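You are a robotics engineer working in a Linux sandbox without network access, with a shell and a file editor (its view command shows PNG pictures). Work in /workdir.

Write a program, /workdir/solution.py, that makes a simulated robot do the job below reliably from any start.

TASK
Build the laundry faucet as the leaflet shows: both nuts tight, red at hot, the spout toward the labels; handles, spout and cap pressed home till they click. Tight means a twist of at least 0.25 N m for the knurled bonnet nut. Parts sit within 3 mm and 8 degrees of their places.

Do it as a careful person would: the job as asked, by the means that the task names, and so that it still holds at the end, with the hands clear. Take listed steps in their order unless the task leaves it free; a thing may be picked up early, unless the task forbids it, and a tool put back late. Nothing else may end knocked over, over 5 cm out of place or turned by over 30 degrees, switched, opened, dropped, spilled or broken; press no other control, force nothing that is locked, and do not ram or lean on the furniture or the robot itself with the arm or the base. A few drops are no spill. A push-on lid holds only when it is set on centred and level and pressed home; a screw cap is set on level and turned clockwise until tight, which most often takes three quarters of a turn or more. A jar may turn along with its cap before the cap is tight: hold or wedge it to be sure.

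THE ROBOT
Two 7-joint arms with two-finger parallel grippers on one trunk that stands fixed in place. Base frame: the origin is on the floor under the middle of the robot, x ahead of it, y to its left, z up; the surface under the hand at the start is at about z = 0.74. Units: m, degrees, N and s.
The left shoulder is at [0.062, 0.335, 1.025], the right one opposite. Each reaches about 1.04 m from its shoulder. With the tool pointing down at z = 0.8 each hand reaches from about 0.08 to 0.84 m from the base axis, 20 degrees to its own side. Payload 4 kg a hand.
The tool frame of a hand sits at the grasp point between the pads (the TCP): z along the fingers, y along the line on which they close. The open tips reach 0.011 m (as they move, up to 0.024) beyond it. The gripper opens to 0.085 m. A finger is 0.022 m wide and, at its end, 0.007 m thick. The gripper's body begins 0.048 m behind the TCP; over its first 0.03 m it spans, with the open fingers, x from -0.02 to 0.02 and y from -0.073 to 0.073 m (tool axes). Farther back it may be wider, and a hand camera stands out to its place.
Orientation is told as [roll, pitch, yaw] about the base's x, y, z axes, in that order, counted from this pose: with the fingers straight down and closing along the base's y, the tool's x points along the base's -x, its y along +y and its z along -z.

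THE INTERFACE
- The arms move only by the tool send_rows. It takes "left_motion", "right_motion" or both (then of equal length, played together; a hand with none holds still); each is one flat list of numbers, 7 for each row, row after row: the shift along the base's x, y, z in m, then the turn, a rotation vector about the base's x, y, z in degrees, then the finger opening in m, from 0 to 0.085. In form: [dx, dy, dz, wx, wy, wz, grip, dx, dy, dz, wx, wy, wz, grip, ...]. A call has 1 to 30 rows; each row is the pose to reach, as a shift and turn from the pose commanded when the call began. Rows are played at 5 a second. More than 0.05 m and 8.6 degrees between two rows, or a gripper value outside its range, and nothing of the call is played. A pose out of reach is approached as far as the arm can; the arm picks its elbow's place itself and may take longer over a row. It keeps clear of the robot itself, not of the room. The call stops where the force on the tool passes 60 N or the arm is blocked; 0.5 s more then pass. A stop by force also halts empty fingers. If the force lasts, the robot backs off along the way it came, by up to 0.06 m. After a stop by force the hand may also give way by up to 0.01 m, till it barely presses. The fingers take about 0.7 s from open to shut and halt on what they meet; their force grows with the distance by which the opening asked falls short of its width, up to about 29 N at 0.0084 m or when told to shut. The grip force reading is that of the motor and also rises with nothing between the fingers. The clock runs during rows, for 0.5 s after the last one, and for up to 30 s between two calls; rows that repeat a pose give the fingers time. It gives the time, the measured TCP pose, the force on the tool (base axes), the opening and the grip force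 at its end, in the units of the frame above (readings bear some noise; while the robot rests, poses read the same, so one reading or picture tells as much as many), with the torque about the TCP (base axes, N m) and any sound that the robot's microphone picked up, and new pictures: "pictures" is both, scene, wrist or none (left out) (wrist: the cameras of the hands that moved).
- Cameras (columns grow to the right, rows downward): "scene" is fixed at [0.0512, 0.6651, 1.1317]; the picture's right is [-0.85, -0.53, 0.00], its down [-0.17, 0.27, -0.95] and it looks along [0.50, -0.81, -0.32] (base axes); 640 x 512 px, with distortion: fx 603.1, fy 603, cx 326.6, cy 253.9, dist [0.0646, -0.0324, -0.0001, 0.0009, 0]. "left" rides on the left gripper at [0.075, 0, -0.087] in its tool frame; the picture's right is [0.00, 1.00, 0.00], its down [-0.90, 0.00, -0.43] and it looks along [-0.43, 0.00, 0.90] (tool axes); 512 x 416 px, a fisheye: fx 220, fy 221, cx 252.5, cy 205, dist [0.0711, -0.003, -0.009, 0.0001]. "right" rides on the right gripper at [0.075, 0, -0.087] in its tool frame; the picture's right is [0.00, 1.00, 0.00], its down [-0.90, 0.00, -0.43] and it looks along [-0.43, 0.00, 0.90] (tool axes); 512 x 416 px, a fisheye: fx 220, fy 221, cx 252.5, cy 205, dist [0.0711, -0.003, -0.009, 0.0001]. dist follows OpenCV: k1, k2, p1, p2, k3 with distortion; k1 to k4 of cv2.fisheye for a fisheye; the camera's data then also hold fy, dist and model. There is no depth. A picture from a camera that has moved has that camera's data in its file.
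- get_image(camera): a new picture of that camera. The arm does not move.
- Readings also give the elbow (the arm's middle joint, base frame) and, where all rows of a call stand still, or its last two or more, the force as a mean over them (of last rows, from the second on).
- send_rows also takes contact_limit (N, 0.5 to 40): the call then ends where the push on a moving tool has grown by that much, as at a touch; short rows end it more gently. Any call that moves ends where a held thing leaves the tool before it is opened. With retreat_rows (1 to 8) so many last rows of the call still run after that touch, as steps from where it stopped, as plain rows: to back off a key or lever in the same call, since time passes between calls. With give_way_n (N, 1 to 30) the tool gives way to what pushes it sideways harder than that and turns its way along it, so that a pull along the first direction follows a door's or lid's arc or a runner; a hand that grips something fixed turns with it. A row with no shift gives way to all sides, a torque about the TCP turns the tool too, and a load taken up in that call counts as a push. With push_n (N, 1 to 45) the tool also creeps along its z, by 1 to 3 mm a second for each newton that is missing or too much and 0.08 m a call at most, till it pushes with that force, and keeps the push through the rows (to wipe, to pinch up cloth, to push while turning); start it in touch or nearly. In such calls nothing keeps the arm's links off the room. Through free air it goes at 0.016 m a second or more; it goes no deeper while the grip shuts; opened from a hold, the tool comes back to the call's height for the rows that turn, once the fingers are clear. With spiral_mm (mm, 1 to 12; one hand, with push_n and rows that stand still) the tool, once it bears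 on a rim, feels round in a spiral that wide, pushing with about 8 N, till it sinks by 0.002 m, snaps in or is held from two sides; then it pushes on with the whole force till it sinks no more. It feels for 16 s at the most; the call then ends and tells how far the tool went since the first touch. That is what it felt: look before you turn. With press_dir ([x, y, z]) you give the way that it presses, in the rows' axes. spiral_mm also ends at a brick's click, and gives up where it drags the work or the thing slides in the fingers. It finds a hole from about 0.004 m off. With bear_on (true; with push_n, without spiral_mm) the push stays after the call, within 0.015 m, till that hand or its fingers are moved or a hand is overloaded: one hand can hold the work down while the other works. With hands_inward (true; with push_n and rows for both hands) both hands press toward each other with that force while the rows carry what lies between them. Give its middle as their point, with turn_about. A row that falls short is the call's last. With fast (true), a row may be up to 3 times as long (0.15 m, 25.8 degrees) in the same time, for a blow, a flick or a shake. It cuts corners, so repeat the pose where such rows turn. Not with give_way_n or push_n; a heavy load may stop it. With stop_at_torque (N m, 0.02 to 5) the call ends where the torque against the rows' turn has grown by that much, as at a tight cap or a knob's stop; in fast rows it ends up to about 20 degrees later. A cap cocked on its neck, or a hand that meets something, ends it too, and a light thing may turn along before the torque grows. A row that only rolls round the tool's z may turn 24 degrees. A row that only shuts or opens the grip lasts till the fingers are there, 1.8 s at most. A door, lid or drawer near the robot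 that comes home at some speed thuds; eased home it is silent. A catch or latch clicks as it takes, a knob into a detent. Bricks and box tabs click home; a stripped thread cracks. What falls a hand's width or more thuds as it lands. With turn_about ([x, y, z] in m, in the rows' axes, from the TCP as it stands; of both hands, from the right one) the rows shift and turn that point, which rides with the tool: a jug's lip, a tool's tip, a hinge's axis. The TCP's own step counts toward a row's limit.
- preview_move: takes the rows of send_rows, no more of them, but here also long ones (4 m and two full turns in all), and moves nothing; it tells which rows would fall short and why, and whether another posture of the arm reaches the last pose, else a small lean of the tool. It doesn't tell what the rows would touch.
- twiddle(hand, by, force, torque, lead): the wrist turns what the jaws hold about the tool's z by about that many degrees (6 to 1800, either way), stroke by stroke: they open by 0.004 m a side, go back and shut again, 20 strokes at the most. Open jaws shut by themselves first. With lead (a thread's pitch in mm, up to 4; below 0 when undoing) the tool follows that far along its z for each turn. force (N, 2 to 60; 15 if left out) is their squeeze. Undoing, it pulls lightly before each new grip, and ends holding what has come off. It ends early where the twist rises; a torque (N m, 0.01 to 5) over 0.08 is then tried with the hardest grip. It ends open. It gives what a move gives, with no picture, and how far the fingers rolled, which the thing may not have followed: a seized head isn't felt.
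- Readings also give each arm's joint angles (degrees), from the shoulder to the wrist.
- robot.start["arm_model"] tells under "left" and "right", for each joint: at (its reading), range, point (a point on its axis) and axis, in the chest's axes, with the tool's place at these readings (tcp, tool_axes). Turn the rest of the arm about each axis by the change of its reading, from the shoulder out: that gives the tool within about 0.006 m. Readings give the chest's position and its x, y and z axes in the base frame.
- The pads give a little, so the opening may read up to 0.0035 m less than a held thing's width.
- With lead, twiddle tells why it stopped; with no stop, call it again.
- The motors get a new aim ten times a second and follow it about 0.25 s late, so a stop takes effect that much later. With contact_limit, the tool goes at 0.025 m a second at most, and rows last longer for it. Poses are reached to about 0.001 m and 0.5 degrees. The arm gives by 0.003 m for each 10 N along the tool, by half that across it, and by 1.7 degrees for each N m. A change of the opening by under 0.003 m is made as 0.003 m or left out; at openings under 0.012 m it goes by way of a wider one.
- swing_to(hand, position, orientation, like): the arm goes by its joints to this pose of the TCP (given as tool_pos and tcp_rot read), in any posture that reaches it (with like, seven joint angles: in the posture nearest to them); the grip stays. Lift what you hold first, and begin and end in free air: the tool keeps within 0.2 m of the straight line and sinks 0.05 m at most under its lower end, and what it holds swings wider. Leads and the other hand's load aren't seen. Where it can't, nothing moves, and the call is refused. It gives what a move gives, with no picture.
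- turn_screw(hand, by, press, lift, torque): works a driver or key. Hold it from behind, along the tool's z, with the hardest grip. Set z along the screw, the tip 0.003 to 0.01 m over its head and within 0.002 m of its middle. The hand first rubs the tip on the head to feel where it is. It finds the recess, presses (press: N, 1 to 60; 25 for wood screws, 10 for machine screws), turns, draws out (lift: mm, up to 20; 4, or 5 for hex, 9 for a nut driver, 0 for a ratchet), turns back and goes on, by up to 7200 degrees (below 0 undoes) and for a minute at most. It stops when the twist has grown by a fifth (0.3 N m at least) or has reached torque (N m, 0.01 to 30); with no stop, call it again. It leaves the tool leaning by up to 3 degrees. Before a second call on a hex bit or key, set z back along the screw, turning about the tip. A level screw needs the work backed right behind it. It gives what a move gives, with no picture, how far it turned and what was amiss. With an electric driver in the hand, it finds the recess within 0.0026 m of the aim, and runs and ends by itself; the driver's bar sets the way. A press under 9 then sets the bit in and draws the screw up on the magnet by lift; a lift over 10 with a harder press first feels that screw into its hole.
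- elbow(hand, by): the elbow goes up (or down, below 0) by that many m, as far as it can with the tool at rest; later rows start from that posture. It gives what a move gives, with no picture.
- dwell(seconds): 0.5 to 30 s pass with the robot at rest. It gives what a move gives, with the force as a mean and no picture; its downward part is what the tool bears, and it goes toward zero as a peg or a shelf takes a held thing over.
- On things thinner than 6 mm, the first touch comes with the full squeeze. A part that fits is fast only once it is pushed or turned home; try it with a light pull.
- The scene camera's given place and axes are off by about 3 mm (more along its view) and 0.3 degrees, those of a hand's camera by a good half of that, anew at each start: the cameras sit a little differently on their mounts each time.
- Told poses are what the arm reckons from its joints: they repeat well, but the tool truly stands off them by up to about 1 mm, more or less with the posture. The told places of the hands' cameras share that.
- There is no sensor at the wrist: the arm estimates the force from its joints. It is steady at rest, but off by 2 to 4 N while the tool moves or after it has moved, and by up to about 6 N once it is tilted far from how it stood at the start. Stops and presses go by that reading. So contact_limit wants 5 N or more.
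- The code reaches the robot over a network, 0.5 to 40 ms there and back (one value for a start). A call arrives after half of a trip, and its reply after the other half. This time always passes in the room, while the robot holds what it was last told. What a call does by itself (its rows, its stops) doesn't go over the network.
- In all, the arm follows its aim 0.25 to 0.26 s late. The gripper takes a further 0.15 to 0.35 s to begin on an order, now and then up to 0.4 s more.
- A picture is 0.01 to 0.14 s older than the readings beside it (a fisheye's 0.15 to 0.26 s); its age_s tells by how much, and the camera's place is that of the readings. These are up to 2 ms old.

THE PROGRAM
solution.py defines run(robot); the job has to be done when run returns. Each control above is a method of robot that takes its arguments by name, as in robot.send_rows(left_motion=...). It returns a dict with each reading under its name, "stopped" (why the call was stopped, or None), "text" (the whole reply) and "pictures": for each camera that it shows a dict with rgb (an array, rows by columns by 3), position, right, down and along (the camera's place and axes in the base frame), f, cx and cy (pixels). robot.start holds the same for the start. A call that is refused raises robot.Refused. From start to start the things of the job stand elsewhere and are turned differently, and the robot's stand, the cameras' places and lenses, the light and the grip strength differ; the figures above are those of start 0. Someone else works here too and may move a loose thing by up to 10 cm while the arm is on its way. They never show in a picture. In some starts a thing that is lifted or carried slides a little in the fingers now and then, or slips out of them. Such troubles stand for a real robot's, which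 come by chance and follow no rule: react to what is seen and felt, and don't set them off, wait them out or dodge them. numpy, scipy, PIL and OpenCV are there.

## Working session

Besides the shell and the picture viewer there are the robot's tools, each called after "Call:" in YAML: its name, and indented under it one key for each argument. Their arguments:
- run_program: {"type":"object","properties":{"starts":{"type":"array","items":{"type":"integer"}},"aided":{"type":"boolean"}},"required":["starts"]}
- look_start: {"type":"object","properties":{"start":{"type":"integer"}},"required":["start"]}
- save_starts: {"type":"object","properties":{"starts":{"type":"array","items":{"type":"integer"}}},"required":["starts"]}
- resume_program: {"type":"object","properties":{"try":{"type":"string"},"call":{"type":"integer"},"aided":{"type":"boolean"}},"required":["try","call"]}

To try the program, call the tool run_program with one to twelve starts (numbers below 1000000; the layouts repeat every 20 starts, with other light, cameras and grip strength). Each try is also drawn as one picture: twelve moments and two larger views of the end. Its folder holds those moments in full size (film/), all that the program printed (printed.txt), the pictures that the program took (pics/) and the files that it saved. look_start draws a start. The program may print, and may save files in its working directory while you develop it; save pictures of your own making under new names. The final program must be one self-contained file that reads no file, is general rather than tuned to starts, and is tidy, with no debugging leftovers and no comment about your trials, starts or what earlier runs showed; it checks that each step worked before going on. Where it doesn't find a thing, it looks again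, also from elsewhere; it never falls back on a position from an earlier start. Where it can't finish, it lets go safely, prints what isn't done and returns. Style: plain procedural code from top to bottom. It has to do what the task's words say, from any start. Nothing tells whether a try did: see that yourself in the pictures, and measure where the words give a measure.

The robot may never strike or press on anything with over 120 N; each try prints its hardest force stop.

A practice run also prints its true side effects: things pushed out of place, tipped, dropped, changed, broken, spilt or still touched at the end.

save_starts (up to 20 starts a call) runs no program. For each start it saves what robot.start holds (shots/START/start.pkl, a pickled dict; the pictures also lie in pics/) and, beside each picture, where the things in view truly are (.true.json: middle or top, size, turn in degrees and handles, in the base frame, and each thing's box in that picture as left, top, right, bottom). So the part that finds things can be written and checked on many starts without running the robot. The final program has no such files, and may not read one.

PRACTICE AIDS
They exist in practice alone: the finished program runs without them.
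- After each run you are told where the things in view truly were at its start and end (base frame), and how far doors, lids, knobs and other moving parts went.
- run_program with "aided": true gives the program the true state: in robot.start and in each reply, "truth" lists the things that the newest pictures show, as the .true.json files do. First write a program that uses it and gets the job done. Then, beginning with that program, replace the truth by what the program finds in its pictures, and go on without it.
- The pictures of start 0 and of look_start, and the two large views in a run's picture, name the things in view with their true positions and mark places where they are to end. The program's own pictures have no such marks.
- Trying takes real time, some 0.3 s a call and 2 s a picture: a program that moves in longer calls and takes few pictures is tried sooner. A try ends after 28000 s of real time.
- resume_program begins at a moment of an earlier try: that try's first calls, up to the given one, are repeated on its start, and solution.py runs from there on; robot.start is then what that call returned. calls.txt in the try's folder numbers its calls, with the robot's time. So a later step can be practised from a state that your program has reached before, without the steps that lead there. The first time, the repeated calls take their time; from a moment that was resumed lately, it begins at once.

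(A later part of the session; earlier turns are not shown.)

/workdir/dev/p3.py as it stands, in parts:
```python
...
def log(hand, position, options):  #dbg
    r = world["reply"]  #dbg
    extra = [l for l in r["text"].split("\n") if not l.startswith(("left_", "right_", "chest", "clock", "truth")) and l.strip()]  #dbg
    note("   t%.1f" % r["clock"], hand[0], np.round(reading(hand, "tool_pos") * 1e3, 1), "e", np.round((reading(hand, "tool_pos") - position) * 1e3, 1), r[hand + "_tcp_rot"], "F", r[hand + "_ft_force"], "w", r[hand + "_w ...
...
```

View /workdir/dev/o.png

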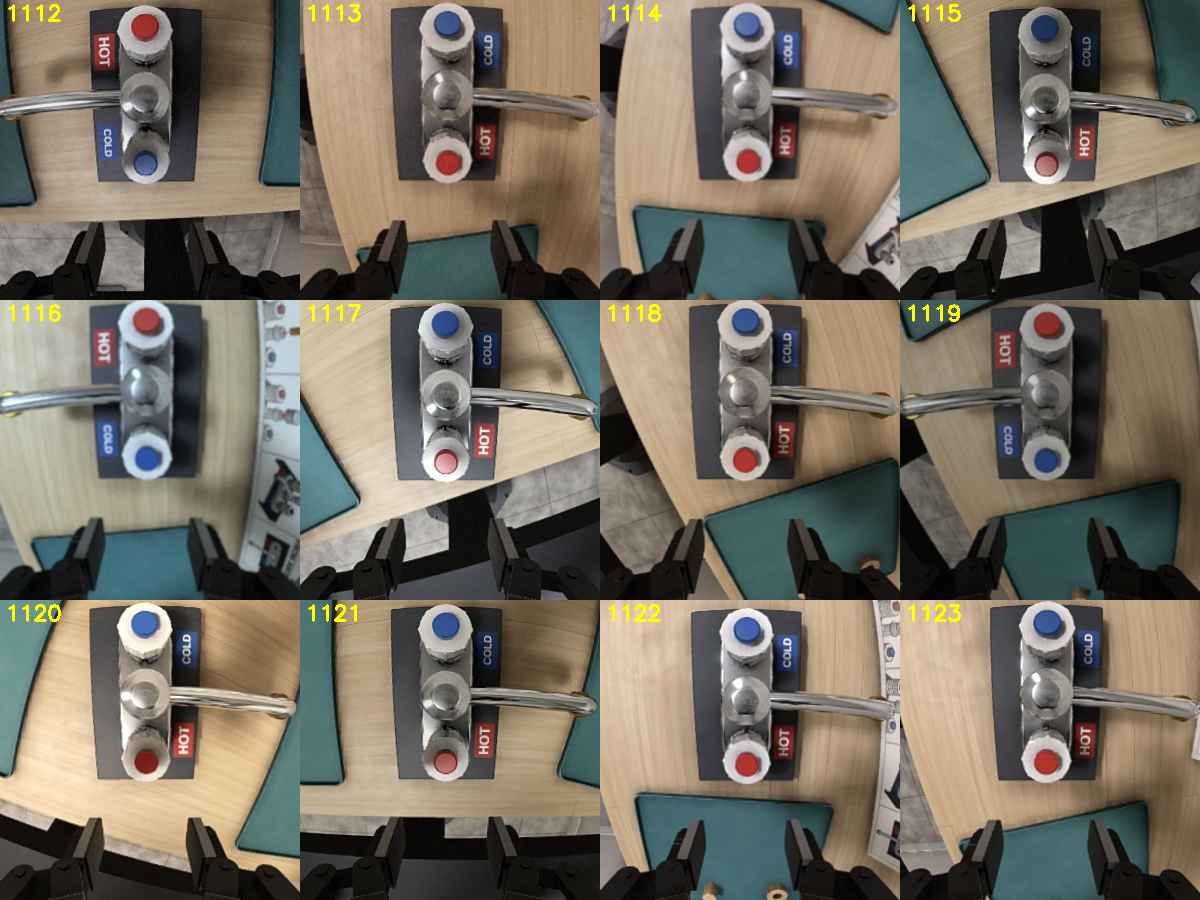

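```bash
cd /workdir; for d in runs/044_*; do echo "$(basename $d) $(grep -E '^  rolled' $d/log.txt | awk '{printf "%s ", $2}')"; done; grep -m2 twiddle runs/044_start1103/log.txt | cut -c1-520
cat > solution.py <<'E'
def run(robot):
    nuts = lambda: [(t["centre"], t.get("yaw", t.get("turn"))) for t in robot.get_image(camera="left")["truth"] if "nut" in t["name"]]
    print([l for l in robot.start["text"].split("\n") if not l.startswith(("left_", "right", "chest", "truth"))])
    print([t for t in robot.get_image(camera="left")["truth"] if "nut" in t["name"]])
    r = robot.twiddle(hand="left", by=90, force=15, torque=0.3, lead=1.5)
    print([l for l in r["text"].split("\n") if not l.startswith(("left_", "right", "chest", "truth"))])
    print([t for t in robot.get_image(camera="left")["truth"] if "nut" in t["name"]])
E
```

```text
044_start1100 980.0 457.0 970.0 476.0 
044_start1101 970.0 502.0 950.0 502.0 
044_start1102 840.0 629.0 840.0 611.0 
044_start1103 840.0 611.0 840.0 630.0 
044_start1104 940.0 501.0 930.0 540.0 
044_start1105 840.0 611.0 830.0 604.0 
044_start1106 900.0 553.0 920.0 502.0 
044_start1107 950.0 502.0 970.0 468.0 
044_start1108 950.0 508.0 970.0 468.0 
044_start1109 960.0 501.0 940.0 502.0 
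044_start1110 990.0 476.0 980.0 547.0 32.0 
044_start1111 930.0 541.0 910.0 564.0 
   t283.9 l [ 547.9 -133.7  833.8] e [0. 0. 0.] [1.1, 0.4, -37.9] F [-0.2, -0.3, 0.5] w 0.0568 0.0 twiddle fingers rolled: 840.0 strokes: 6 J [34, 65, -33, 42, 31, 79, 162] ELB [0.38, 0.12, 1.2]
   t352.3 l [ 547.4 -133.1  831.9] e [0. 0. 0.] [-1.1, -0.6, 117.6] F [0.5, -0.1, 0.6] w 0.0564 0.0 twiddle fingers rolled: 611.0 strokes: 6 stopped: the twist at the wrist rose to the torque asked for J [42, 62, -5, 44, 6, 75, 16] ELB [0.34, 0.09, 1.22]
```

Call:
resume_program:
  try: "045_start1123"
  call: 169
  aided: true

```text
start 1123: the program ran to its end; ended at 362 s after 3 calls; force stops 0; side effects: none; picture: runs/046_start1123/film.png
truly, at the start (base frame, m): faucet body middle [0.554, -0.082, 0.776], turned 82.0 degrees; rubber valve seat middle [0.461, 0.32, 0.748], turned -93.0 degrees; valve cartridge middle [0.526, 0.317, 0.764], turned -93.0 degrees; red index plug middle [0.433, -0.326, 0.752], turned -83.0 degrees; rubber valve seat middle [0.457, 0.236, 0.748], turned -93.0 degrees; valve cartridge middle [0.522, 0.232, 0.764], turned -93.0 degrees; blue index plug middle [0.44, -0.386, 0.752], turned -83.0 degrees; spout collar middle [0.638, -0.312, 0.753], turned -83.0 degrees; breaker float middle [0.568, -0.32, 0.755], turned -83.0 degrees; knurled bonnet nut middle [0.594, 0.313, 0.752], turned -93.0 degrees; faucet handle middle [0.669, 0.309, 0.758], turned -93.0 degrees; knurled bonnet nut middle [0.59, 0.228, 0.752], turned -93.0 degrees; faucet handle middle [0.664, 0.224, 0.758], turned -93.0 degrees; swing spout middle [0.582, -0.449, 0.786], turned -83.0 degrees; breaker cap middle [0.501, -0.343, 0.76], turned -83.0 degrees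; teal valve tray middle [0.564, 0.28, 0.746], turned -93.0 degrees
truly, at the end (base frame, m): faucet body middle [0.554, -0.083, 0.776], turned 82.0 degrees; valve cartridge middle [0.562, -0.032, 0.821], turned -101.0 degrees; red index plug middle [0.433, -0.326, 0.752], turned -83.0 degrees; valve cartridge middle [0.547, -0.133, 0.821], turned -102.0 degrees; blue index plug middle [0.44, -0.386, 0.752], turned -83.0 degrees; spout collar middle [0.638, -0.312, 0.753], turned -83.0 degrees; breaker float middle [0.568, -0.32, 0.755], turned -83.0 degrees; knurled bonnet nut middle [0.547, -0.133, 0.812], turned 155.0 degrees; faucet handle middle [0.669, 0.309, 0.758], turned -93.0 degrees; knurled bonnet nut middle [0.59, 0.228, 0.752], turned -93.0 degrees; faucet handle middle [0.664, 0.224, 0.758], turned -93.0 degrees; swing spout middle [0.582, -0.449, 0.786], turned -83.0 degrees; breaker cap middle [0.501, -0.343, 0.76], turned -83.0 degrees; teal spout tray middle [0.546, -0.383, 0.757], turned -83.0 degrees; faucet leaflet middle [0.878, 0.011, 0.873], turned -98.0 degrees; teal valve tray middle [0.564, 0.28, 0.746], turned -93.0 degrees
['clock: 349.8', 'fingers rolled: 670.0', 'strokes: 6', 'stopped: the twist at the wrist rose to the torque asked for']
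[{'name': 'knurled bonnet nut', 'centre': [0.547, -0.133, 0.812], 'size': [0.038, 0.038, 0.017], 'yaw': 156.0, 'tilt': 0, 'foot_top_z': [0.804, 0.821]}, {'name': 'knurled bonnet nut', 'centre': [0.59, 0.228, 0.752], 'size': [0.038, 0.038, 0.017], 'yaw': -93.0, 'tilt': 0, 'foot_top_z': [0.744, 0.761]}]
['clock: 362.4', 'fingers rolled: 0.0', 'strokes: 2', 'stopped: the twist at the wrist rose to the torque asked for']
[{'name': 'knurled bonnet nut', 'centre': [0.547, -0.133, 0.812], 'size': [0.038, 0.038, 0.017], 'yaw': 155.0, 'tilt': 0, 'foot_top_z': [0.804, 0.821]}, {'name': 'knurled bonnet nut', 'centre': [0.59, 0.228, 0.752], 'size': [0.038, 0.038, 0.017], 'yaw': -93.0, 'tilt': 0, 'foot_top_z': [0.744, 0.761]}]
```

```bash
cd /workdir; cp solution.py dev/probe_nut.py; cp dev/final_v2.py solution.py; cmp solution.py runs/045_start1123/solution.py && echo restored
```

```text
restored
```

Call:
run_program:
  starts: [20004,31005,47006,52007,68008,73009,89010,94011,105012,216013,327014,438015]

```text
start 20004: the program ran to its end; ended at 836 s after 437 calls; force stops 0; side effects: none; picture: runs/047_start20004/film.png
truly, at the start (base frame, m): faucet body middle [0.387, 0.077, 0.776], turned -41.0 degrees; rubber valve seat middle [0.297, 0.406, 0.748], turned -89.0 degrees; valve cartridge middle [0.362, 0.407, 0.764], turned -89.0 degrees; red index plug middle [0.274, -0.156, 0.752], turned -87.0 degrees; rubber valve seat middle [0.298, 0.321, 0.748], turned -89.0 degrees; valve cartridge middle [0.363, 0.322, 0.764], turned -89.0 degrees; blue index plug middle [0.277, -0.216, 0.752], turned -87.0 degrees; spout collar middle [0.479, -0.155, 0.753], turned -87.0 degrees; breaker float middle [0.409, -0.159, 0.755], turned -87.0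 degrees; knurled bonnet nut middle [0.43, 0.409, 0.752], turned -89.0 degrees; faucet handle middle [0.505, 0.41, 0.758], turned -89.0 degrees; knurled bonnet nut middle [0.431, 0.324, 0.752], turned -89.0 degrees; faucet handle middle [0.506, 0.325, 0.758], turned -89.0 degrees; swing spout middle [0.414, -0.289, 0.786], turned -87.0 degrees; breaker cap middle [0.34, -0.178, 0.76], turned -87.0 degrees; teal valve tray middle [0.402, 0.373, 0.746], turned -89.0 degrees
truly, at the end (base frame, m): faucet body middle [0.387, 0.076, 0.776], turned -41.0 degrees; red index plug middle [0.349, 0.11, 0.857], turned 160.0 degrees; blue index plug middle [0.425, 0.043, 0.857], turned 142.0 degrees; spout collar middle [0.387, 0.077, 0.801], turned 144.0 degrees; breaker float middle [0.387, 0.077, 0.874], turned 151.0 degrees; knurled bonnet nut middle [0.425, 0.043, 0.812], turned -66.0 degrees; faucet handle middle [0.349, 0.11, 0.842], turned -29.0 degrees; knurled bonnet nut middle [0.349, 0.11, 0.812], turned -60.0 degrees; faucet handle middle [0.425, 0.043, 0.842], turned -40.0 degrees; swing spout middle [0.346, 0.03, 0.834], turned -41.0 degrees; breaker cap middle [0.387, 0.076, 0.878], turned 152.0 degrees; teal valve tray middle [0.402, 0.373, 0.746], turned -89.0 degrees; teal spout tray middle [0.381, -0.22, 0.757], turned -87.0 degrees
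The faucet is built.

start 31005: the program ran to its end; ended at 772 s after 415 calls; force stops 0; side effects: none; picture: runs/047_start31005/film.png
truly, at the start (base frame, m): faucet body middle [0.479, 0.052, 0.776], turned 63.0 degrees; rubber valve seat middle [0.338, 0.397, 0.748], turned -99.0 degrees; valve cartridge middle [0.402, 0.387, 0.764], turned -99.0 degrees; red index plug middle [0.326, -0.201, 0.752], turned -80.0 degrees; rubber valve seat middle [0.325, 0.313, 0.748], turned -99.0 degrees; valve cartridge middle [0.389, 0.303, 0.764], turned -99.0 degrees; blue index plug middle [0.337, -0.26, 0.752], turned -80.0 degrees; spout collar middle [0.53, -0.175, 0.753], turned -80.0 degrees; breaker float middle [0.461, -0.187, 0.755], turned -80.0 degrees; knurled bonnet nut middle [0.47, 0.377, 0.752], turned -99.0 degrees; faucet handle middle [0.544, 0.366, 0.758], turned -99.0 degrees; knurled bonnet nut middle [0.457, 0.293, 0.752], turned -99.0 degrees; faucet handle middle [0.531, 0.282, 0.758], turned -99.0 degrees; swing spout middle [0.482, -0.315, 0.786], turned -80.0 degrees; breaker cap middle [0.395, -0.214, 0.76], turned -80.0 degrees; teal spout tray middle [0.442, -0.251, 0.757], turned -80.0 degrees
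truly, at the end (base frame, m): faucet body middle [0.479, 0.053, 0.776], turned 63.0 degrees; red index plug middle [0.455, 0.007, 0.857], turned -106.0 degrees; blue index plug middle [0.502, 0.099, 0.857], turned -106.0 degrees; spout collar middle [0.479, 0.053, 0.801], turned -107.0 degrees; knurled bonnet nut middle [0.502, 0.098, 0.812], turned -154.0 degrees; faucet handle middle [0.502, 0.098, 0.842], turned -126.0 degrees; knurled bonnet nut middle [0.455, 0.007, 0.812], turned -150.0 degrees; faucet handle middle [0.455, 0.007, 0.842], turned -126.0 degrees; swing spout middle [0.534, 0.024, 0.834], turned 63.0 degrees; breaker cap middle [0.479, 0.053, 0.878], turned -107.0 degrees; teal valve tray middle [0.437, 0.347, 0.746], turned -99.0 degrees; teal spout tray middle [0.442, -0.251, 0.757], turned -80.0 degrees
The faucet is built.

start 47006: the program ran to its end; ended at 811 s after 421 calls; force stops 0; side effects: none; picture: runs/047_start47006/film.png
truly, at the start (base frame, m): faucet body middle [0.448, -0.01, 0.776], turned 128.0 degrees; rubber valve seat middle [0.406, 0.347, 0.748], turned -98.0 degrees; valve cartridge middle [0.471, 0.338, 0.764], turned -98.0 degrees; red index plug middle [0.387, -0.265, 0.752], turned -89.0 degrees; rubber valve seat middle [0.394, 0.263, 0.748], turned -98.0 degrees; valve cartridge middle [0.458, 0.254, 0.764], turned -98.0 degrees; blue index plug middle [0.387, -0.325, 0.752], turned -89.0 degrees; spout collar middle [0.592, -0.272, 0.753], turned -89.0 degrees; breaker float middle [0.522, -0.273, 0.755], turned -89.0 degrees; knurled bonnet nut middle [0.538, 0.328, 0.752], turned -98.0 degrees; faucet handle middle [0.612, 0.317, 0.758], turned -98.0 degrees; knurled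 bonnet nut middle [0.525, 0.244, 0.752], turned -98.0 degrees; faucet handle middle [0.6, 0.233, 0.758], turned -98.0 degrees; swing spout middle [0.521, -0.403, 0.786], turned -89.0 degrees; breaker cap middle [0.452, -0.289, 0.76], turned -89.0 degrees; teal spout tray middle [0.492, -0.333, 0.757], turned -89.0 degrees
truly, at the end (base frame, m): faucet body middle [0.448, -0.01, 0.776], turned 128.0 degrees; red index plug middle [0.479, -0.05, 0.857], turned 129.0 degrees; blue index plug middle [0.417, 0.03, 0.857], turned 128.0 degrees; spout collar middle [0.448, -0.009, 0.801], turned 128.0 degrees; knurled bonnet nut middle [0.417, 0.03, 0.812], turned -85.0 degrees; faucet handle middle [0.417, 0.03, 0.842], turned -61.0 degrees; knurled bonnet nut middle [0.479, -0.05, 0.812], turned -86.0 degrees; faucet handle middle [0.479, -0.05, 0.842], turned -62.0 degrees; swing spout middle [0.498, 0.027, 0.834], turned 127.0 degrees; breaker cap middle [0.448, -0.01, 0.878], turned 128.0 degrees; teal spout tray middle [0.492, -0.333, 0.757], turned -89.0 degrees; teal valve tray middle [0.505, 0.297, 0.746], turned -98.0 degrees
The faucet is built.

start 52007: the program ran to its end; ended at 806 s after 418 calls; force stops 0; side effects: none; picture: runs/047_start52007/film.png
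truly, at the start (base frame, m): faucet body middle [0.566, -0.029, 0.776], turned -154.0 degrees; rubber valve seat middle [0.434, 0.294, 0.748], turned -89.0 degrees; valve cartridge middle [0.499, 0.295, 0.764], turned -89.0 degrees; red index plug middle [0.453, -0.246, 0.752], turned -93.0 degrees; rubber valve seat middle [0.435, 0.209, 0.748], turned -89.0 degrees; valve cartridge middle [0.5, 0.21, 0.764], turned -89.0 degrees; blue index plug middle [0.45, -0.306, 0.752], turned -93.0 degrees; spout collar middle [0.657, -0.268, 0.753], turned -93.0 degrees; breaker float middle [0.587, -0.264, 0.755], turned -93.0 degrees; knurled bonnet nut middle [0.567, 0.295, 0.752], turned -89.0 degrees; faucet handle middle [0.642, 0.296, 0.758], turned -89.0 degrees; knurled bonnet nut middle [0.568, 0.21, 0.752], turned -89.0 degrees; faucet handle middle [0.643, 0.211, 0.758], turned -89.0 degrees; swing spout middle [0.578, -0.394, 0.786], turned -93.0 degrees; breaker cap middle [0.516, -0.275, 0.76], turned -93.0 degrees; teal valve tray middle [0.54, 0.26, 0.746], turned -89.0 degrees
truly, at the end (base frame, m): faucet body middle [0.566, -0.029, 0.776], turned -155.0 degrees; red index plug middle [0.612, -0.007, 0.857], turned -158.0 degrees; blue index plug middle [0.52, -0.05, 0.857], turned -158.0 degrees; spout collar middle [0.566, -0.029, 0.801], turned -163.0 degrees; breaker float middle [0.566, -0.029, 0.874], turned -158.0 degrees; knurled bonnet nut middle [0.52, -0.05, 0.812], turned 0.0 degrees; faucet handle middle [0.612, -0.007, 0.842], turned 26.0 degrees; knurled bonnet nut middle [0.612, -0.007, 0.812], turned -2.0 degrees; faucet handle middle [0.521, -0.05, 0.842], turned 26.0 degrees; swing spout middle [0.54, 0.028, 0.834], turned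 -155.0 degrees; breaker cap middle [0.566, -0.029, 0.878], turned -160.0 degrees; teal spout tray middle [0.554, -0.322, 0.757], turned -93.0 degrees; teal valve tray middle [0.54, 0.26, 0.746], turned -89.0 degrees; hand towel middle [0.127, -0.682, 0.996], its own corners [[0.308, -0.672, 0.824], [-0.042, -0.677, 0.824], [-0.05, -0.703, 0.852], [0.293, -0.696, 0.852]], 7% lying open
The faucet is built.

start 68008: the program ran to its end; ended at 808 s after 433 calls; force stops 0; side effects: none; picture: runs/047_start68008/film.png
truly, at the start (base frame, m): faucet body middle [0.615, 0.089, 0.776], turned -158.0 degrees; rubber valve seat middle [0.498, 0.446, 0.748], turned -93.0 degrees; valve cartridge middle [0.563, 0.443, 0.764], turned -93.0 degrees; red index plug middle [0.474, -0.181, 0.752], turned -87.0 degrees; rubber valve seat middle [0.494, 0.361, 0.748], turned -93.0 degrees; valve cartridge middle [0.558, 0.358, 0.764], turned -93.0 degrees; blue index plug middle [0.477, -0.241, 0.752], turned -87.0 degrees; spout collar middle [0.68, -0.182, 0.753], turned -87.0 degrees; breaker float middle [0.61, -0.185, 0.755], turned -87.0 degrees; knurled bonnet nut middle [0.631, 0.439, 0.752], turned -93.0 degrees; faucet handle middle [0.706, 0.435, 0.758], turned -93.0 degrees; knurled bonnet nut middle [0.626, 0.354, 0.752], turned -93.0 degrees; faucet handle middle [0.701, 0.35, 0.758], turned -93.0 degrees; swing spout middle [0.613, -0.315, 0.786], turned -87.0 degrees; breaker cap middle [0.54, -0.203, 0.76], turned -87.0 degrees; teal spout tray middle [0.582, -0.247, 0.757], turned -87.0 degrees
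truly, at the end (base frame, m): faucet body middle [0.583, 0.063, 0.776], turned -158.0 degrees; red index plug middle [0.63, 0.082, 0.857], turned -155.0 degrees; blue index plug middle [0.536, 0.043, 0.857], turned -156.0 degrees; spout collar middle [0.583, 0.062, 0.801], turned -155.0 degrees; breaker float middle [0.583, 0.062, 0.874], turned -156.0 degrees; knurled bonnet nut middle [0.63, 0.082, 0.812], turned -16.0 degrees; faucet handle middle [0.63, 0.082, 0.842], turned 19.0 degrees; knurled bonnet nut middle [0.535, 0.044, 0.812], turned -5.0 degrees; faucet handle middle [0.536, 0.043, 0.842], turned 19.0 degrees; swing spout middle [0.56, 0.12, 0.834], turned -159.0 degrees; breaker cap middle [0.583, 0.063, 0.878], turned -155.0 degrees; hand towel middle [0.177, -0.582, 0.996], its own corners [[0.358, -0.572, 0.824], [0.008, -0.577, 0.824], [0.0, -0.603, 0.852], [0.343, -0.596, 0.852]], 7% lying open; teal spout tray middle [0.582, -0.247, 0.757], turned -88.0 degrees; teal valve tray middle [0.601, 0.405, 0.746], turned -93.0 degrees
The faucet is built.

start 73009: the program ran to its end; ended at 795 s after 437 calls; force stops 0; side effects: none; picture: runs/047_start73009/film.png
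truly, at the start (base frame, m): faucet body middle [0.461, 0.01, 0.776], turned -9.0 degrees; rubber valve seat middle [0.388, 0.316, 0.748], turned -87.0 degrees; valve cartridge middle [0.453, 0.319, 0.764], turned -87.0 degrees; red index plug middle [0.386, -0.224, 0.752], turned -86.0 degrees; rubber valve seat middle [0.393, 0.231, 0.748], turned -87.0 degrees; valve cartridge middle [0.458, 0.235, 0.764], turned -87.0 degrees; blue index plug middle [0.389, -0.284, 0.752], turned -86.0 degrees; spout collar middle [0.591, -0.221, 0.753], turned -86.0 degrees; breaker float middle [0.521, -0.225, 0.755], turned -86.0 degrees; knurled bonnet nut middle [0.521, 0.323, 0.752], turned -87.0 degrees; faucet handle middle [0.596, 0.327, 0.758], turned -87.0 degrees; knurled bonnet nut middle [0.526, 0.238, 0.752], turned -87.0 degrees; faucet handle middle [0.6, 0.242, 0.758], turned -87.0 degrees; swing spout middle [0.527, -0.355, 0.786], turned -86.0 degrees; breaker cap middle [0.452, -0.244, 0.76], turned -86.0 degrees; teal spout tray middle [0.495, -0.287, 0.757], turned -86.0 degrees
truly, at the end (base frame, m): faucet body middle [0.461, 0.01, 0.776], turned -9.0 degrees; red index plug middle [0.411, 0.017, 0.857], turned 175.0 degrees; blue index plug middle [0.512, 0.002, 0.857], turned 175.0 degrees; spout collar middle [0.462, 0.01, 0.801], turned 175.0 degrees; breaker float middle [0.461, 0.01, 0.874], turned -171.0 degrees; knurled bonnet nut middle [0.411, 0.018, 0.812], turned -22.0 degrees; faucet handle middle [0.411, 0.017, 0.842], turned -5.0 degrees; knurled bonnet nut middle [0.511, 0.002, 0.812], turned -34.0 degrees; faucet handle middle [0.512, 0.002, 0.842], turned -6.0 degrees; swing spout middle [0.451, -0.051, 0.834], turned -9.0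 degrees; breaker cap middle [0.461, 0.01, 0.878], turned 175.0 degrees; teal spout tray middle [0.495, -0.287, 0.757], turned -86.0 degrees; teal valve tray middle [0.495, 0.287, 0.746], turned -87.0 degrees; hand towel middle [0.077, -0.632, 0.996], its own corners [[0.258, -0.622, 0.824], [-0.092, -0.627, 0.824], [-0.1, -0.653, 0.852], [0.243, -0.647, 0.852]], 7% lying open
The faucet is built.

start 89010: the program ran to its end; ended at 794 s after 430 calls; force stops 0; side effects: none; picture: runs/047_start89010/film.png
truly, at the start (base frame, m): faucet body middle [0.403, -0.063, 0.776], turned 16.0 degrees; rubber valve seat middle [0.326, 0.246, 0.748], turned -87.0 degrees; valve cartridge middle [0.391, 0.25, 0.764], turned -87.0 degrees; red index plug middle [0.354, -0.372, 0.752], turned -88.0 degrees; rubber valve seat middle [0.331, 0.161, 0.748], turned -87.0 degrees; valve cartridge middle [0.396, 0.165, 0.764], turned -87.0 degrees; blue index plug middle [0.357, -0.432, 0.752], turned -88.0 degrees; spout collar middle [0.56, -0.373, 0.753], turned -88.0 degrees; breaker float middle [0.49, -0.376, 0.755], turned -88.0 degrees; knurled bonnet nut middle [0.459, 0.253, 0.752], turned -87.0 degrees; faucet handle middle [0.534, 0.257, 0.758], turned -87.0 degrees; knurled bonnet nut middle [0.463, 0.168, 0.752], turned -87.0 degrees; faucet handle middle [0.538, 0.172, 0.758], turned -87.0 degrees; swing spout middle [0.493, -0.506, 0.786], turned -88.0 degrees; breaker cap middle [0.42, -0.394, 0.76], turned -88.0 degrees; teal valve tray middle [0.433, 0.217, 0.746], turned -87.0 degrees
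truly, at the end (base frame, m): faucet body middle [0.403, -0.063, 0.776], turned 15.0 degrees; red index plug middle [0.354, -0.076, 0.857], turned -162.0 degrees; blue index plug middle [0.452, -0.049, 0.857], turned -120.0 degrees; spout collar middle [0.403, -0.062, 0.801], turned -162.0 degrees; breaker float middle [0.403, -0.062, 0.874], turned -162.0 degrees; knurled bonnet nut middle [0.354, -0.076, 0.812], turned -5.0 degrees; faucet handle middle [0.354, -0.076, 0.842], turned 19.0 degrees; knurled bonnet nut middle [0.452, -0.049, 0.812], turned -7.0 degrees; faucet handle middle [0.452, -0.049, 0.842], turned 19.0 degrees; swing spout middle [0.419, -0.122, 0.834], turned 15.0 degrees; breaker cap middle [0.403, -0.063, 0.878], turned -152.0 degrees; teal spout tray middle [0.462, -0.437, 0.757], turned -88.0 degrees; teal valve tray middle [0.433, 0.217, 0.746], turned -87.0 degrees
The faucet is built.

start 94011: the program ran to its end; ended at 789 s after 414 calls; force stops 0; side effects: none; picture: runs/047_start94011/film.png
truly, at the start (base frame, m): faucet body middle [0.561, -0.035, 0.776], turned -17.0 degrees; rubber valve seat middle [0.507, 0.313, 0.748], turned -92.0 degrees; valve cartridge middle [0.572, 0.311, 0.764], turned -92.0 degrees; red index plug middle [0.496, -0.254, 0.752], turned -82.0 degrees; rubber valve seat middle [0.504, 0.228, 0.748], turned -92.0 degrees; valve cartridge middle [0.569, 0.226, 0.764], turned -92.0 degrees; blue index plug middle [0.504, -0.313, 0.752], turned -82.0 degrees; spout collar middle [0.7, -0.236, 0.753], turned -82.0 degrees; breaker float middle [0.631, -0.246, 0.755], turned -82.0 degrees; knurled bonnet nut middle [0.64, 0.309, 0.752], turned -92.0 degrees; faucet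 handle middle [0.715, 0.307, 0.758], turned -92.0 degrees; knurled bonnet nut middle [0.637, 0.224, 0.752], turned -92.0 degrees; faucet handle middle [0.712, 0.222, 0.758], turned -92.0 degrees; swing spout middle [0.646, -0.375, 0.786], turned -82.0 degrees; breaker cap middle [0.563, -0.27, 0.76], turned -82.0 degrees; teal valve tray middle [0.611, 0.275, 0.746], turned -92.0 degrees
truly, at the end (base frame, m): faucet body middle [0.561, -0.035, 0.776], turned -17.0 degrees; red index plug middle [0.512, -0.019, 0.857], turned 171.0 degrees; valve cartridge middle [0.512, -0.019, 0.821], turned -19.0 degrees; blue index plug middle [0.609, -0.049, 0.857], turned 171.0 degrees; spout collar middle [0.56, -0.035, 0.801], turned 171.0 degrees; breaker float middle [0.56, -0.034, 0.874], turned 171.0 degrees; knurled bonnet nut middle [0.512, -0.02, 0.812], turned -41.0 degrees; faucet handle middle [0.512, -0.019, 0.842], turned -19.0 degrees; knurled bonnet nut middle [0.609, -0.05, 0.812], turned -47.0 degrees; faucet handle middle [0.609, -0.05, 0.842], turned -19.0 degrees; swing spout middle [0.542, -0.094, 0.834], turned -18.0 degrees; breaker cap middle [0.561, -0.035, 0.878], turned 171.0 degrees; teal spout tray middle [0.609, -0.309, 0.757], turned -82.0 degrees; teal valve tray middle [0.611, 0.275, 0.746], turned -92.0 degrees
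The faucet is built.

start 105012: the program ran to its end; ended at 836 s after 461 calls; force stops 0; side effects: none; picture: runs/047_start105012/film.png
truly, at the start (base frame, m): faucet body middle [0.58, 0.052, 0.776], turned 177.0 degrees; rubber valve seat middle [0.481, 0.381, 0.748], turned -89.0 degrees; valve cartridge middle [0.546, 0.382, 0.764], turned -89.0 degrees; red index plug middle [0.497, -0.169, 0.752], turned -93.0 degrees; rubber valve seat middle [0.482, 0.296, 0.748], turned -89.0 degrees; valve cartridge middle [0.547, 0.297, 0.764], turned -89.0 degrees; blue index plug middle [0.494, -0.229, 0.752], turned -93.0 degrees; spout collar middle [0.701, -0.189, 0.753], turned -93.0 degrees; breaker float middle [0.632, -0.185, 0.755], turned -93.0 degrees; knurled bonnet nut middle [0.614, 0.383, 0.752], turned -89.0 degrees; faucet handle middle [0.689, 0.384, 0.758], turned -89.0 degrees; knurled bonnet nut middle [0.615, 0.298, 0.752], turned -89.0 degrees; faucet handle middle [0.69, 0.299, 0.758], turned -89.0 degrees; swing spout middle [0.624, -0.315, 0.786], turned -93.0 degrees; breaker cap middle [0.561, -0.197, 0.76], turned -93.0 degrees; teal spout tray middle [0.599, -0.244, 0.757], turned -93.0 degrees
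truly, at the end (base frame, m): faucet body middle [0.573, 0.046, 0.776], turned 178.0 degrees; red index plug middle [0.623, 0.044, 0.857], turned 174.0 degrees; blue index plug middle [0.522, 0.049, 0.857], turned 174.0 degrees; spout collar middle [0.573, 0.047, 0.801], turned 130.0 degrees; breaker float middle [0.573, 0.046, 0.874], turned 173.0 degrees; knurled bonnet nut middle [0.624, 0.044, 0.812], turned -33.0 degrees; faucet handle middle [0.623, 0.044, 0.842], turned -1.0 degrees; knurled bonnet nut middle [0.522, 0.049, 0.812], turned -26.0 degrees; faucet handle middle [0.522, 0.049, 0.842], turned 3.0 degrees; swing spout middle [0.577, 0.108, 0.834], turned 176.0 degrees; breaker cap middle [0.573, 0.046, 0.878], turned 171.0 degrees; teal valve tray middle [0.587, 0.347, 0.746], turned -89.0 degrees; teal spout tray middle [0.597, -0.244, 0.757], turned -93.0 degrees; hand towel middle [0.177, -0.632, 0.996], its own corners [[0.358, -0.622, 0.824], [0.008, -0.627, 0.824], [0.0, -0.653, 0.852], [0.343, -0.646, 0.852]], 7% lying open
The faucet is built.

start 216013: the program ran to its end; ended at 811 s after 439 calls; force stops 0; side effects: none; picture: runs/047_start216013/film.png
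truly, at the start (base frame, m): faucet body middle [0.595, -0.057, 0.776], turned 87.0 degrees; rubber valve seat middle [0.476, 0.31, 0.748], turned -90.0 degrees; valve cartridge middle [0.541, 0.309, 0.764], turned -90.0 degrees; red index plug middle [0.477, -0.327, 0.752], turned -82.0 degrees; rubber valve seat middle [0.475, 0.225, 0.748], turned -90.0 degrees; valve cartridge middle [0.54, 0.224, 0.764], turned -90.0 degrees; blue index plug middle [0.486, -0.386, 0.752], turned -82.0 degrees; spout collar middle [0.682, -0.307, 0.753], turned -82.0 degrees; breaker float middle [0.612, -0.317, 0.755], turned -82.0 degrees; knurled bonnet nut middle [0.609, 0.309, 0.752], turned -90.0 degrees; faucet handle middle [0.684, 0.309, 0.758], turned -90.0 degrees; knurled bonnet nut middle [0.608, 0.224, 0.752], turned -90.0 degrees; faucet handle middle [0.683, 0.224, 0.758], turned -90.0 degrees; swing spout middle [0.629, -0.446, 0.786], turned -82.0 degrees; breaker cap middle [0.545, -0.342, 0.76], turned -82.0 degrees; teal valve tray middle [0.581, 0.274, 0.746], turned -90.0 degrees
truly, at the end (base frame, m): faucet body middle [0.584, -0.048, 0.776], turned 88.0 degrees; red index plug middle [0.583, -0.099, 0.857], turned -83.0 degrees; blue index plug middle [0.586, 0.003, 0.857], turned -83.0 degrees; spout collar middle [0.584, -0.047, 0.801], turned -83.0 degrees; knurled bonnet nut middle [0.582, -0.099, 0.812], turned -121.0 degrees; faucet handle middle [0.583, -0.098, 0.842], turned -92.0 degrees; knurled bonnet nut middle [0.585, 0.003, 0.812], turned -121.0 degrees; faucet handle middle [0.586, 0.003, 0.842], turned -92.0 degrees; swing spout middle [0.646, -0.05, 0.834], turned 88.0 degrees; breaker cap middle [0.584, -0.048, 0.878], turned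 -83.0 degrees; teal valve tray middle [0.581, 0.274, 0.746], turned -90.0 degrees; teal spout tray middle [0.591, -0.381, 0.757], turned -82.0 degrees
The faucet is built.

start 327014: the program ran to its end; ended at 795 s after 433 calls; force stops 0; side effects: none; picture: runs/047_start327014/film.png
truly, at the start (base frame, m): faucet body middle [0.521, -0.016, 0.776], turned 104.0 degrees; rubber valve seat middle [0.433, 0.299, 0.748], turned -94.0 degrees; valve cartridge middle [0.498, 0.295, 0.764], turned -94.0 degrees; red index plug middle [0.438, -0.253, 0.752], turned -82.0 degrees; rubber valve seat middle [0.427, 0.215, 0.748], turned -94.0 degrees; valve cartridge middle [0.492, 0.21, 0.764], turned -94.0 degrees; blue index plug middle [0.446, -0.312, 0.752], turned -82.0 degrees; spout collar middle [0.643, -0.234, 0.753], turned -82.0 degrees; breaker float middle [0.573, -0.244, 0.755], turned -82.0 degrees; knurled bonnet nut middle [0.566, 0.29, 0.752], turned -94.0 degrees; faucet handle middle [0.641, 0.285, 0.758], turned -94.0 degrees; knurled bonnet nut middle [0.56, 0.205, 0.752], turned -94.0 degrees; faucet handle middle [0.634, 0.2, 0.758], turned -94.0 degrees; swing spout middle [0.589, -0.373, 0.786], turned -82.0 degrees; breaker cap middle [0.506, -0.268, 0.76], turned -82.0 degrees; teal valve tray middle [0.535, 0.257, 0.746], turned -94.0 degrees
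truly, at the end (base frame, m): faucet body middle [0.521, -0.016, 0.776], turned 103.0 degrees; red index plug middle [0.534, -0.065, 0.857], turned -68.0 degrees; blue index plug middle [0.51, 0.034, 0.857], turned -68.0 degrees; spout collar middle [0.522, -0.016, 0.801], turned -63.0 degrees; knurled bonnet nut middle [0.533, -0.065, 0.812], turned -107.0 degrees; faucet handle middle [0.533, -0.065, 0.842], turned -82.0 degrees; knurled bonnet nut middle [0.509, 0.034, 0.812], turned -105.0 degrees; faucet handle middle [0.51, 0.034, 0.842], turned -82.0 degrees; swing spout middle [0.582, -0.001, 0.834], turned 104.0 degrees; breaker cap middle [0.521, -0.016, 0.878], turned -66.0 degrees; teal spout tray middle [0.552, -0.308, 0.757], turned -82.0 degrees; teal valve tray middle [0.535, 0.257, 0.746], turned -94.0 degrees; hand towel middle [0.127, -0.682, 0.996], its own corners [[0.308, -0.672, 0.824], [-0.042, -0.677, 0.824], [-0.05, -0.703, 0.852], [0.293, -0.696, 0.852]], 7% lying open
The faucet is built.

start 438015: the program ran to its end; ended at 803 s after 420 calls; force stops 0; side effects: none; picture: runs/047_start438015/film.png
truly, at the start (base frame, m): faucet body middle [0.492, -0.082, 0.776], turned -16.0 degrees; rubber valve seat middle [0.44, 0.184, 0.748], turned -84.0 degrees; valve cartridge middle [0.505, 0.191, 0.764], turned -84.0 degrees; red index plug middle [0.463, -0.283, 0.752], turned -94.0 degrees; rubber valve seat middle [0.449, 0.099, 0.748], turned -84.0 degrees; valve cartridge middle [0.514, 0.106, 0.764], turned -84.0 degrees; blue index plug middle [0.459, -0.343, 0.752], turned -94.0 degrees; spout collar middle [0.667, -0.306, 0.753], turned -94.0 degrees; breaker float middle [0.597, -0.302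, 0.755], turned -94.0 degrees; knurled bonnet nut middle [0.573, 0.198, 0.752], turned -84.0 degrees; faucet handle middle [0.647, 0.206, 0.758], turned -84.0 degrees; knurled bonnet nut middle [0.582, 0.113, 0.752], turned -84.0 degrees; faucet handle middle [0.656, 0.121, 0.758], turned -84.0 degrees; swing spout middle [0.586, -0.431, 0.786], turned -94.0 degrees; breaker cap middle [0.526, -0.312, 0.76], turned -94.0 degrees; teal spout tray middle [0.563, -0.36, 0.757], turned -94.0 degrees
truly, at the end (base frame, m): faucet body middle [0.492, -0.081, 0.776], turned -16.0 degrees; red index plug middle [0.444, -0.068, 0.857], turned 159.0 degrees; blue index plug middle [0.542, -0.096, 0.857], turned 161.0 degrees; spout collar middle [0.493, -0.082, 0.801], turned 160.0 degrees; breaker float middle [0.493, -0.081, 0.874], turned 160.0 degrees; knurled bonnet nut middle [0.444, -0.067, 0.812], turned -27.0 degrees; faucet handle middle [0.444, -0.067, 0.842], turned -9.0 degrees; knurled bonnet nut middle [0.541, -0.095, 0.812], turned -35.0 degrees; faucet handle middle [0.542, -0.095, 0.842], turned -9.0 degrees; swing spout middle [0.476, -0.141, 0.834], turned -16.0 degrees; breaker cap middle [0.492, -0.081, 0.878], turned 159.0 degrees; teal spout tray middle [0.563, -0.36, 0.757], turned -94.0 degrees; teal valve tray middle [0.549, 0.16, 0.746], turned -84.0 degrees; blue tape gun middle [0.561, 0.594, 0.769], turned 10.0 degrees
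The faucet is built.
```

```bash
cd /workdir; python3 - <<'E'
import glob,cv2,numpy as np,re
ims=[]
for d in sorted(glob.glob('runs/047_*')):
    f=sorted(glob.glob(d+'/pics/*_right.png'))[-1]
    im=cv2.imread(f)[10:310,106:406].copy()
    cv2.putText(im,d.split('start')[-1],(5,20),0,0.7,(0,255,255),2); ims.append(im)
cv2.imwrite('dev/o.png',np.vstack([np.hstack(ims[i:i+4]) for i in (0,4,8)]))
for pat in ('044','045','047'):
    out=[]
    for d in sorted(glob.glob(f'runs/{pat}_*')):
        n=open(d+'/calls.txt').read().count('get_image'); extra=''
        if pat=='044':
            L=open(d+'/log.txt').read(); n-=len(re.findall(r'shot \d+ .* lifted',L)); extra=' retries %d'%len(re.findall(r'^STEP .* [1-9]$',L,re.M))
        out.append(f"{d.split('start')[-1]}:{n}{extra}")
    print(pat,' | '.join(out))
E
cmp solution.py runs/047_start438015/solution.py && echo "solution.py is the tested file"
```

```text
044 1100:94 retries 0 | 1101:97 retries 1 | 1102:93 retries 0 | 1103:96 retries 1 | 1104:99 retries 2 | 1105:92 retries 0 | 1106:92 retries 0 | 1107:92 retries 0 | 1108:99 retries 0 | 1109:94 retries 0 | 1110:92 retries 0 | 1111:93 retries 0
045 1112:97 | 1113:95 | 1114:95 | 1115:96 | 1116:97 | 1117:93 | 1118:102 | 1119:92 | 1120:93 | 1121:97 | 1122:94 | 1123:92
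047 105012:101 | 20004:95 | 216013:97 | 31005:93 | 327014:96 | 438015:96 | 47006:92 | 52007:92 | 68008:95 | 73009:95 | 89010:94 | 94011:93
solution.py is the tested file
```

View /workdir/dev/o.png

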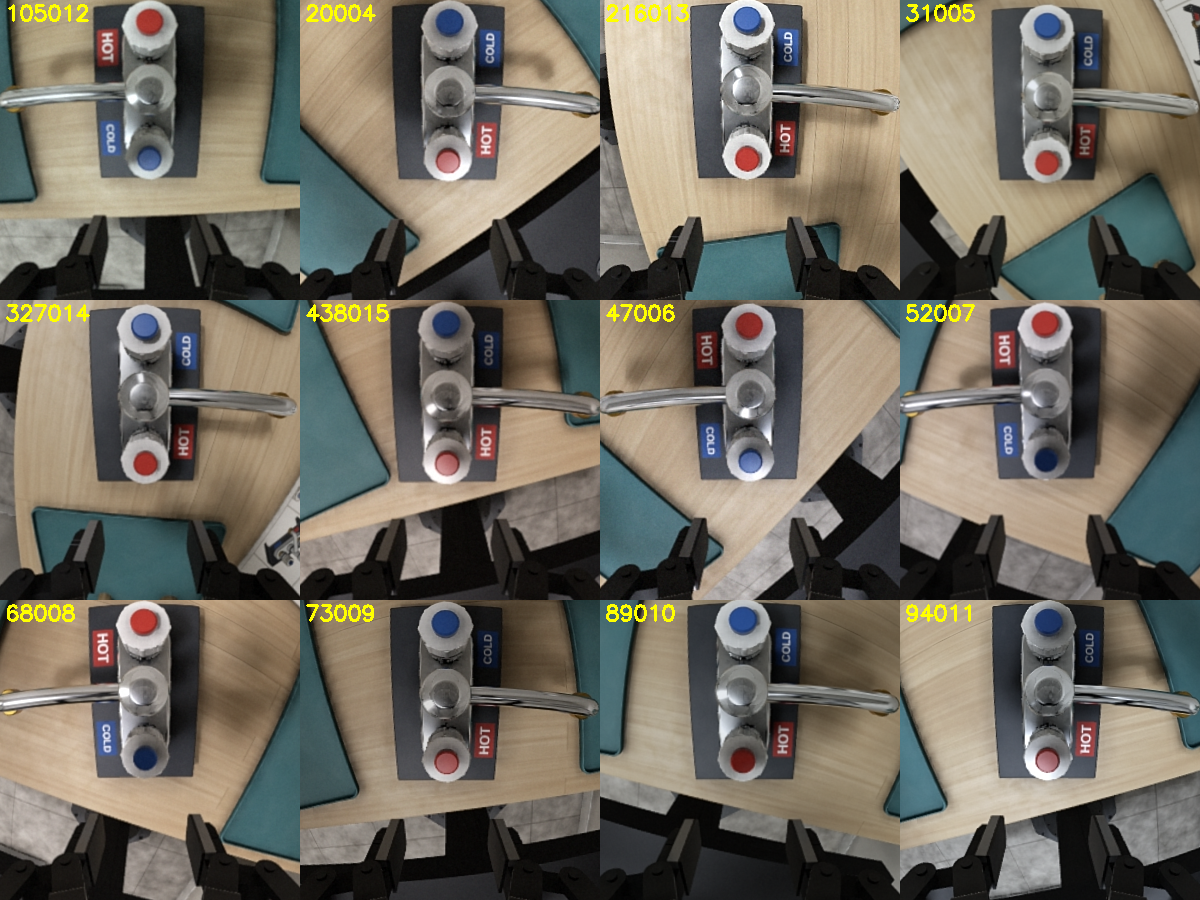

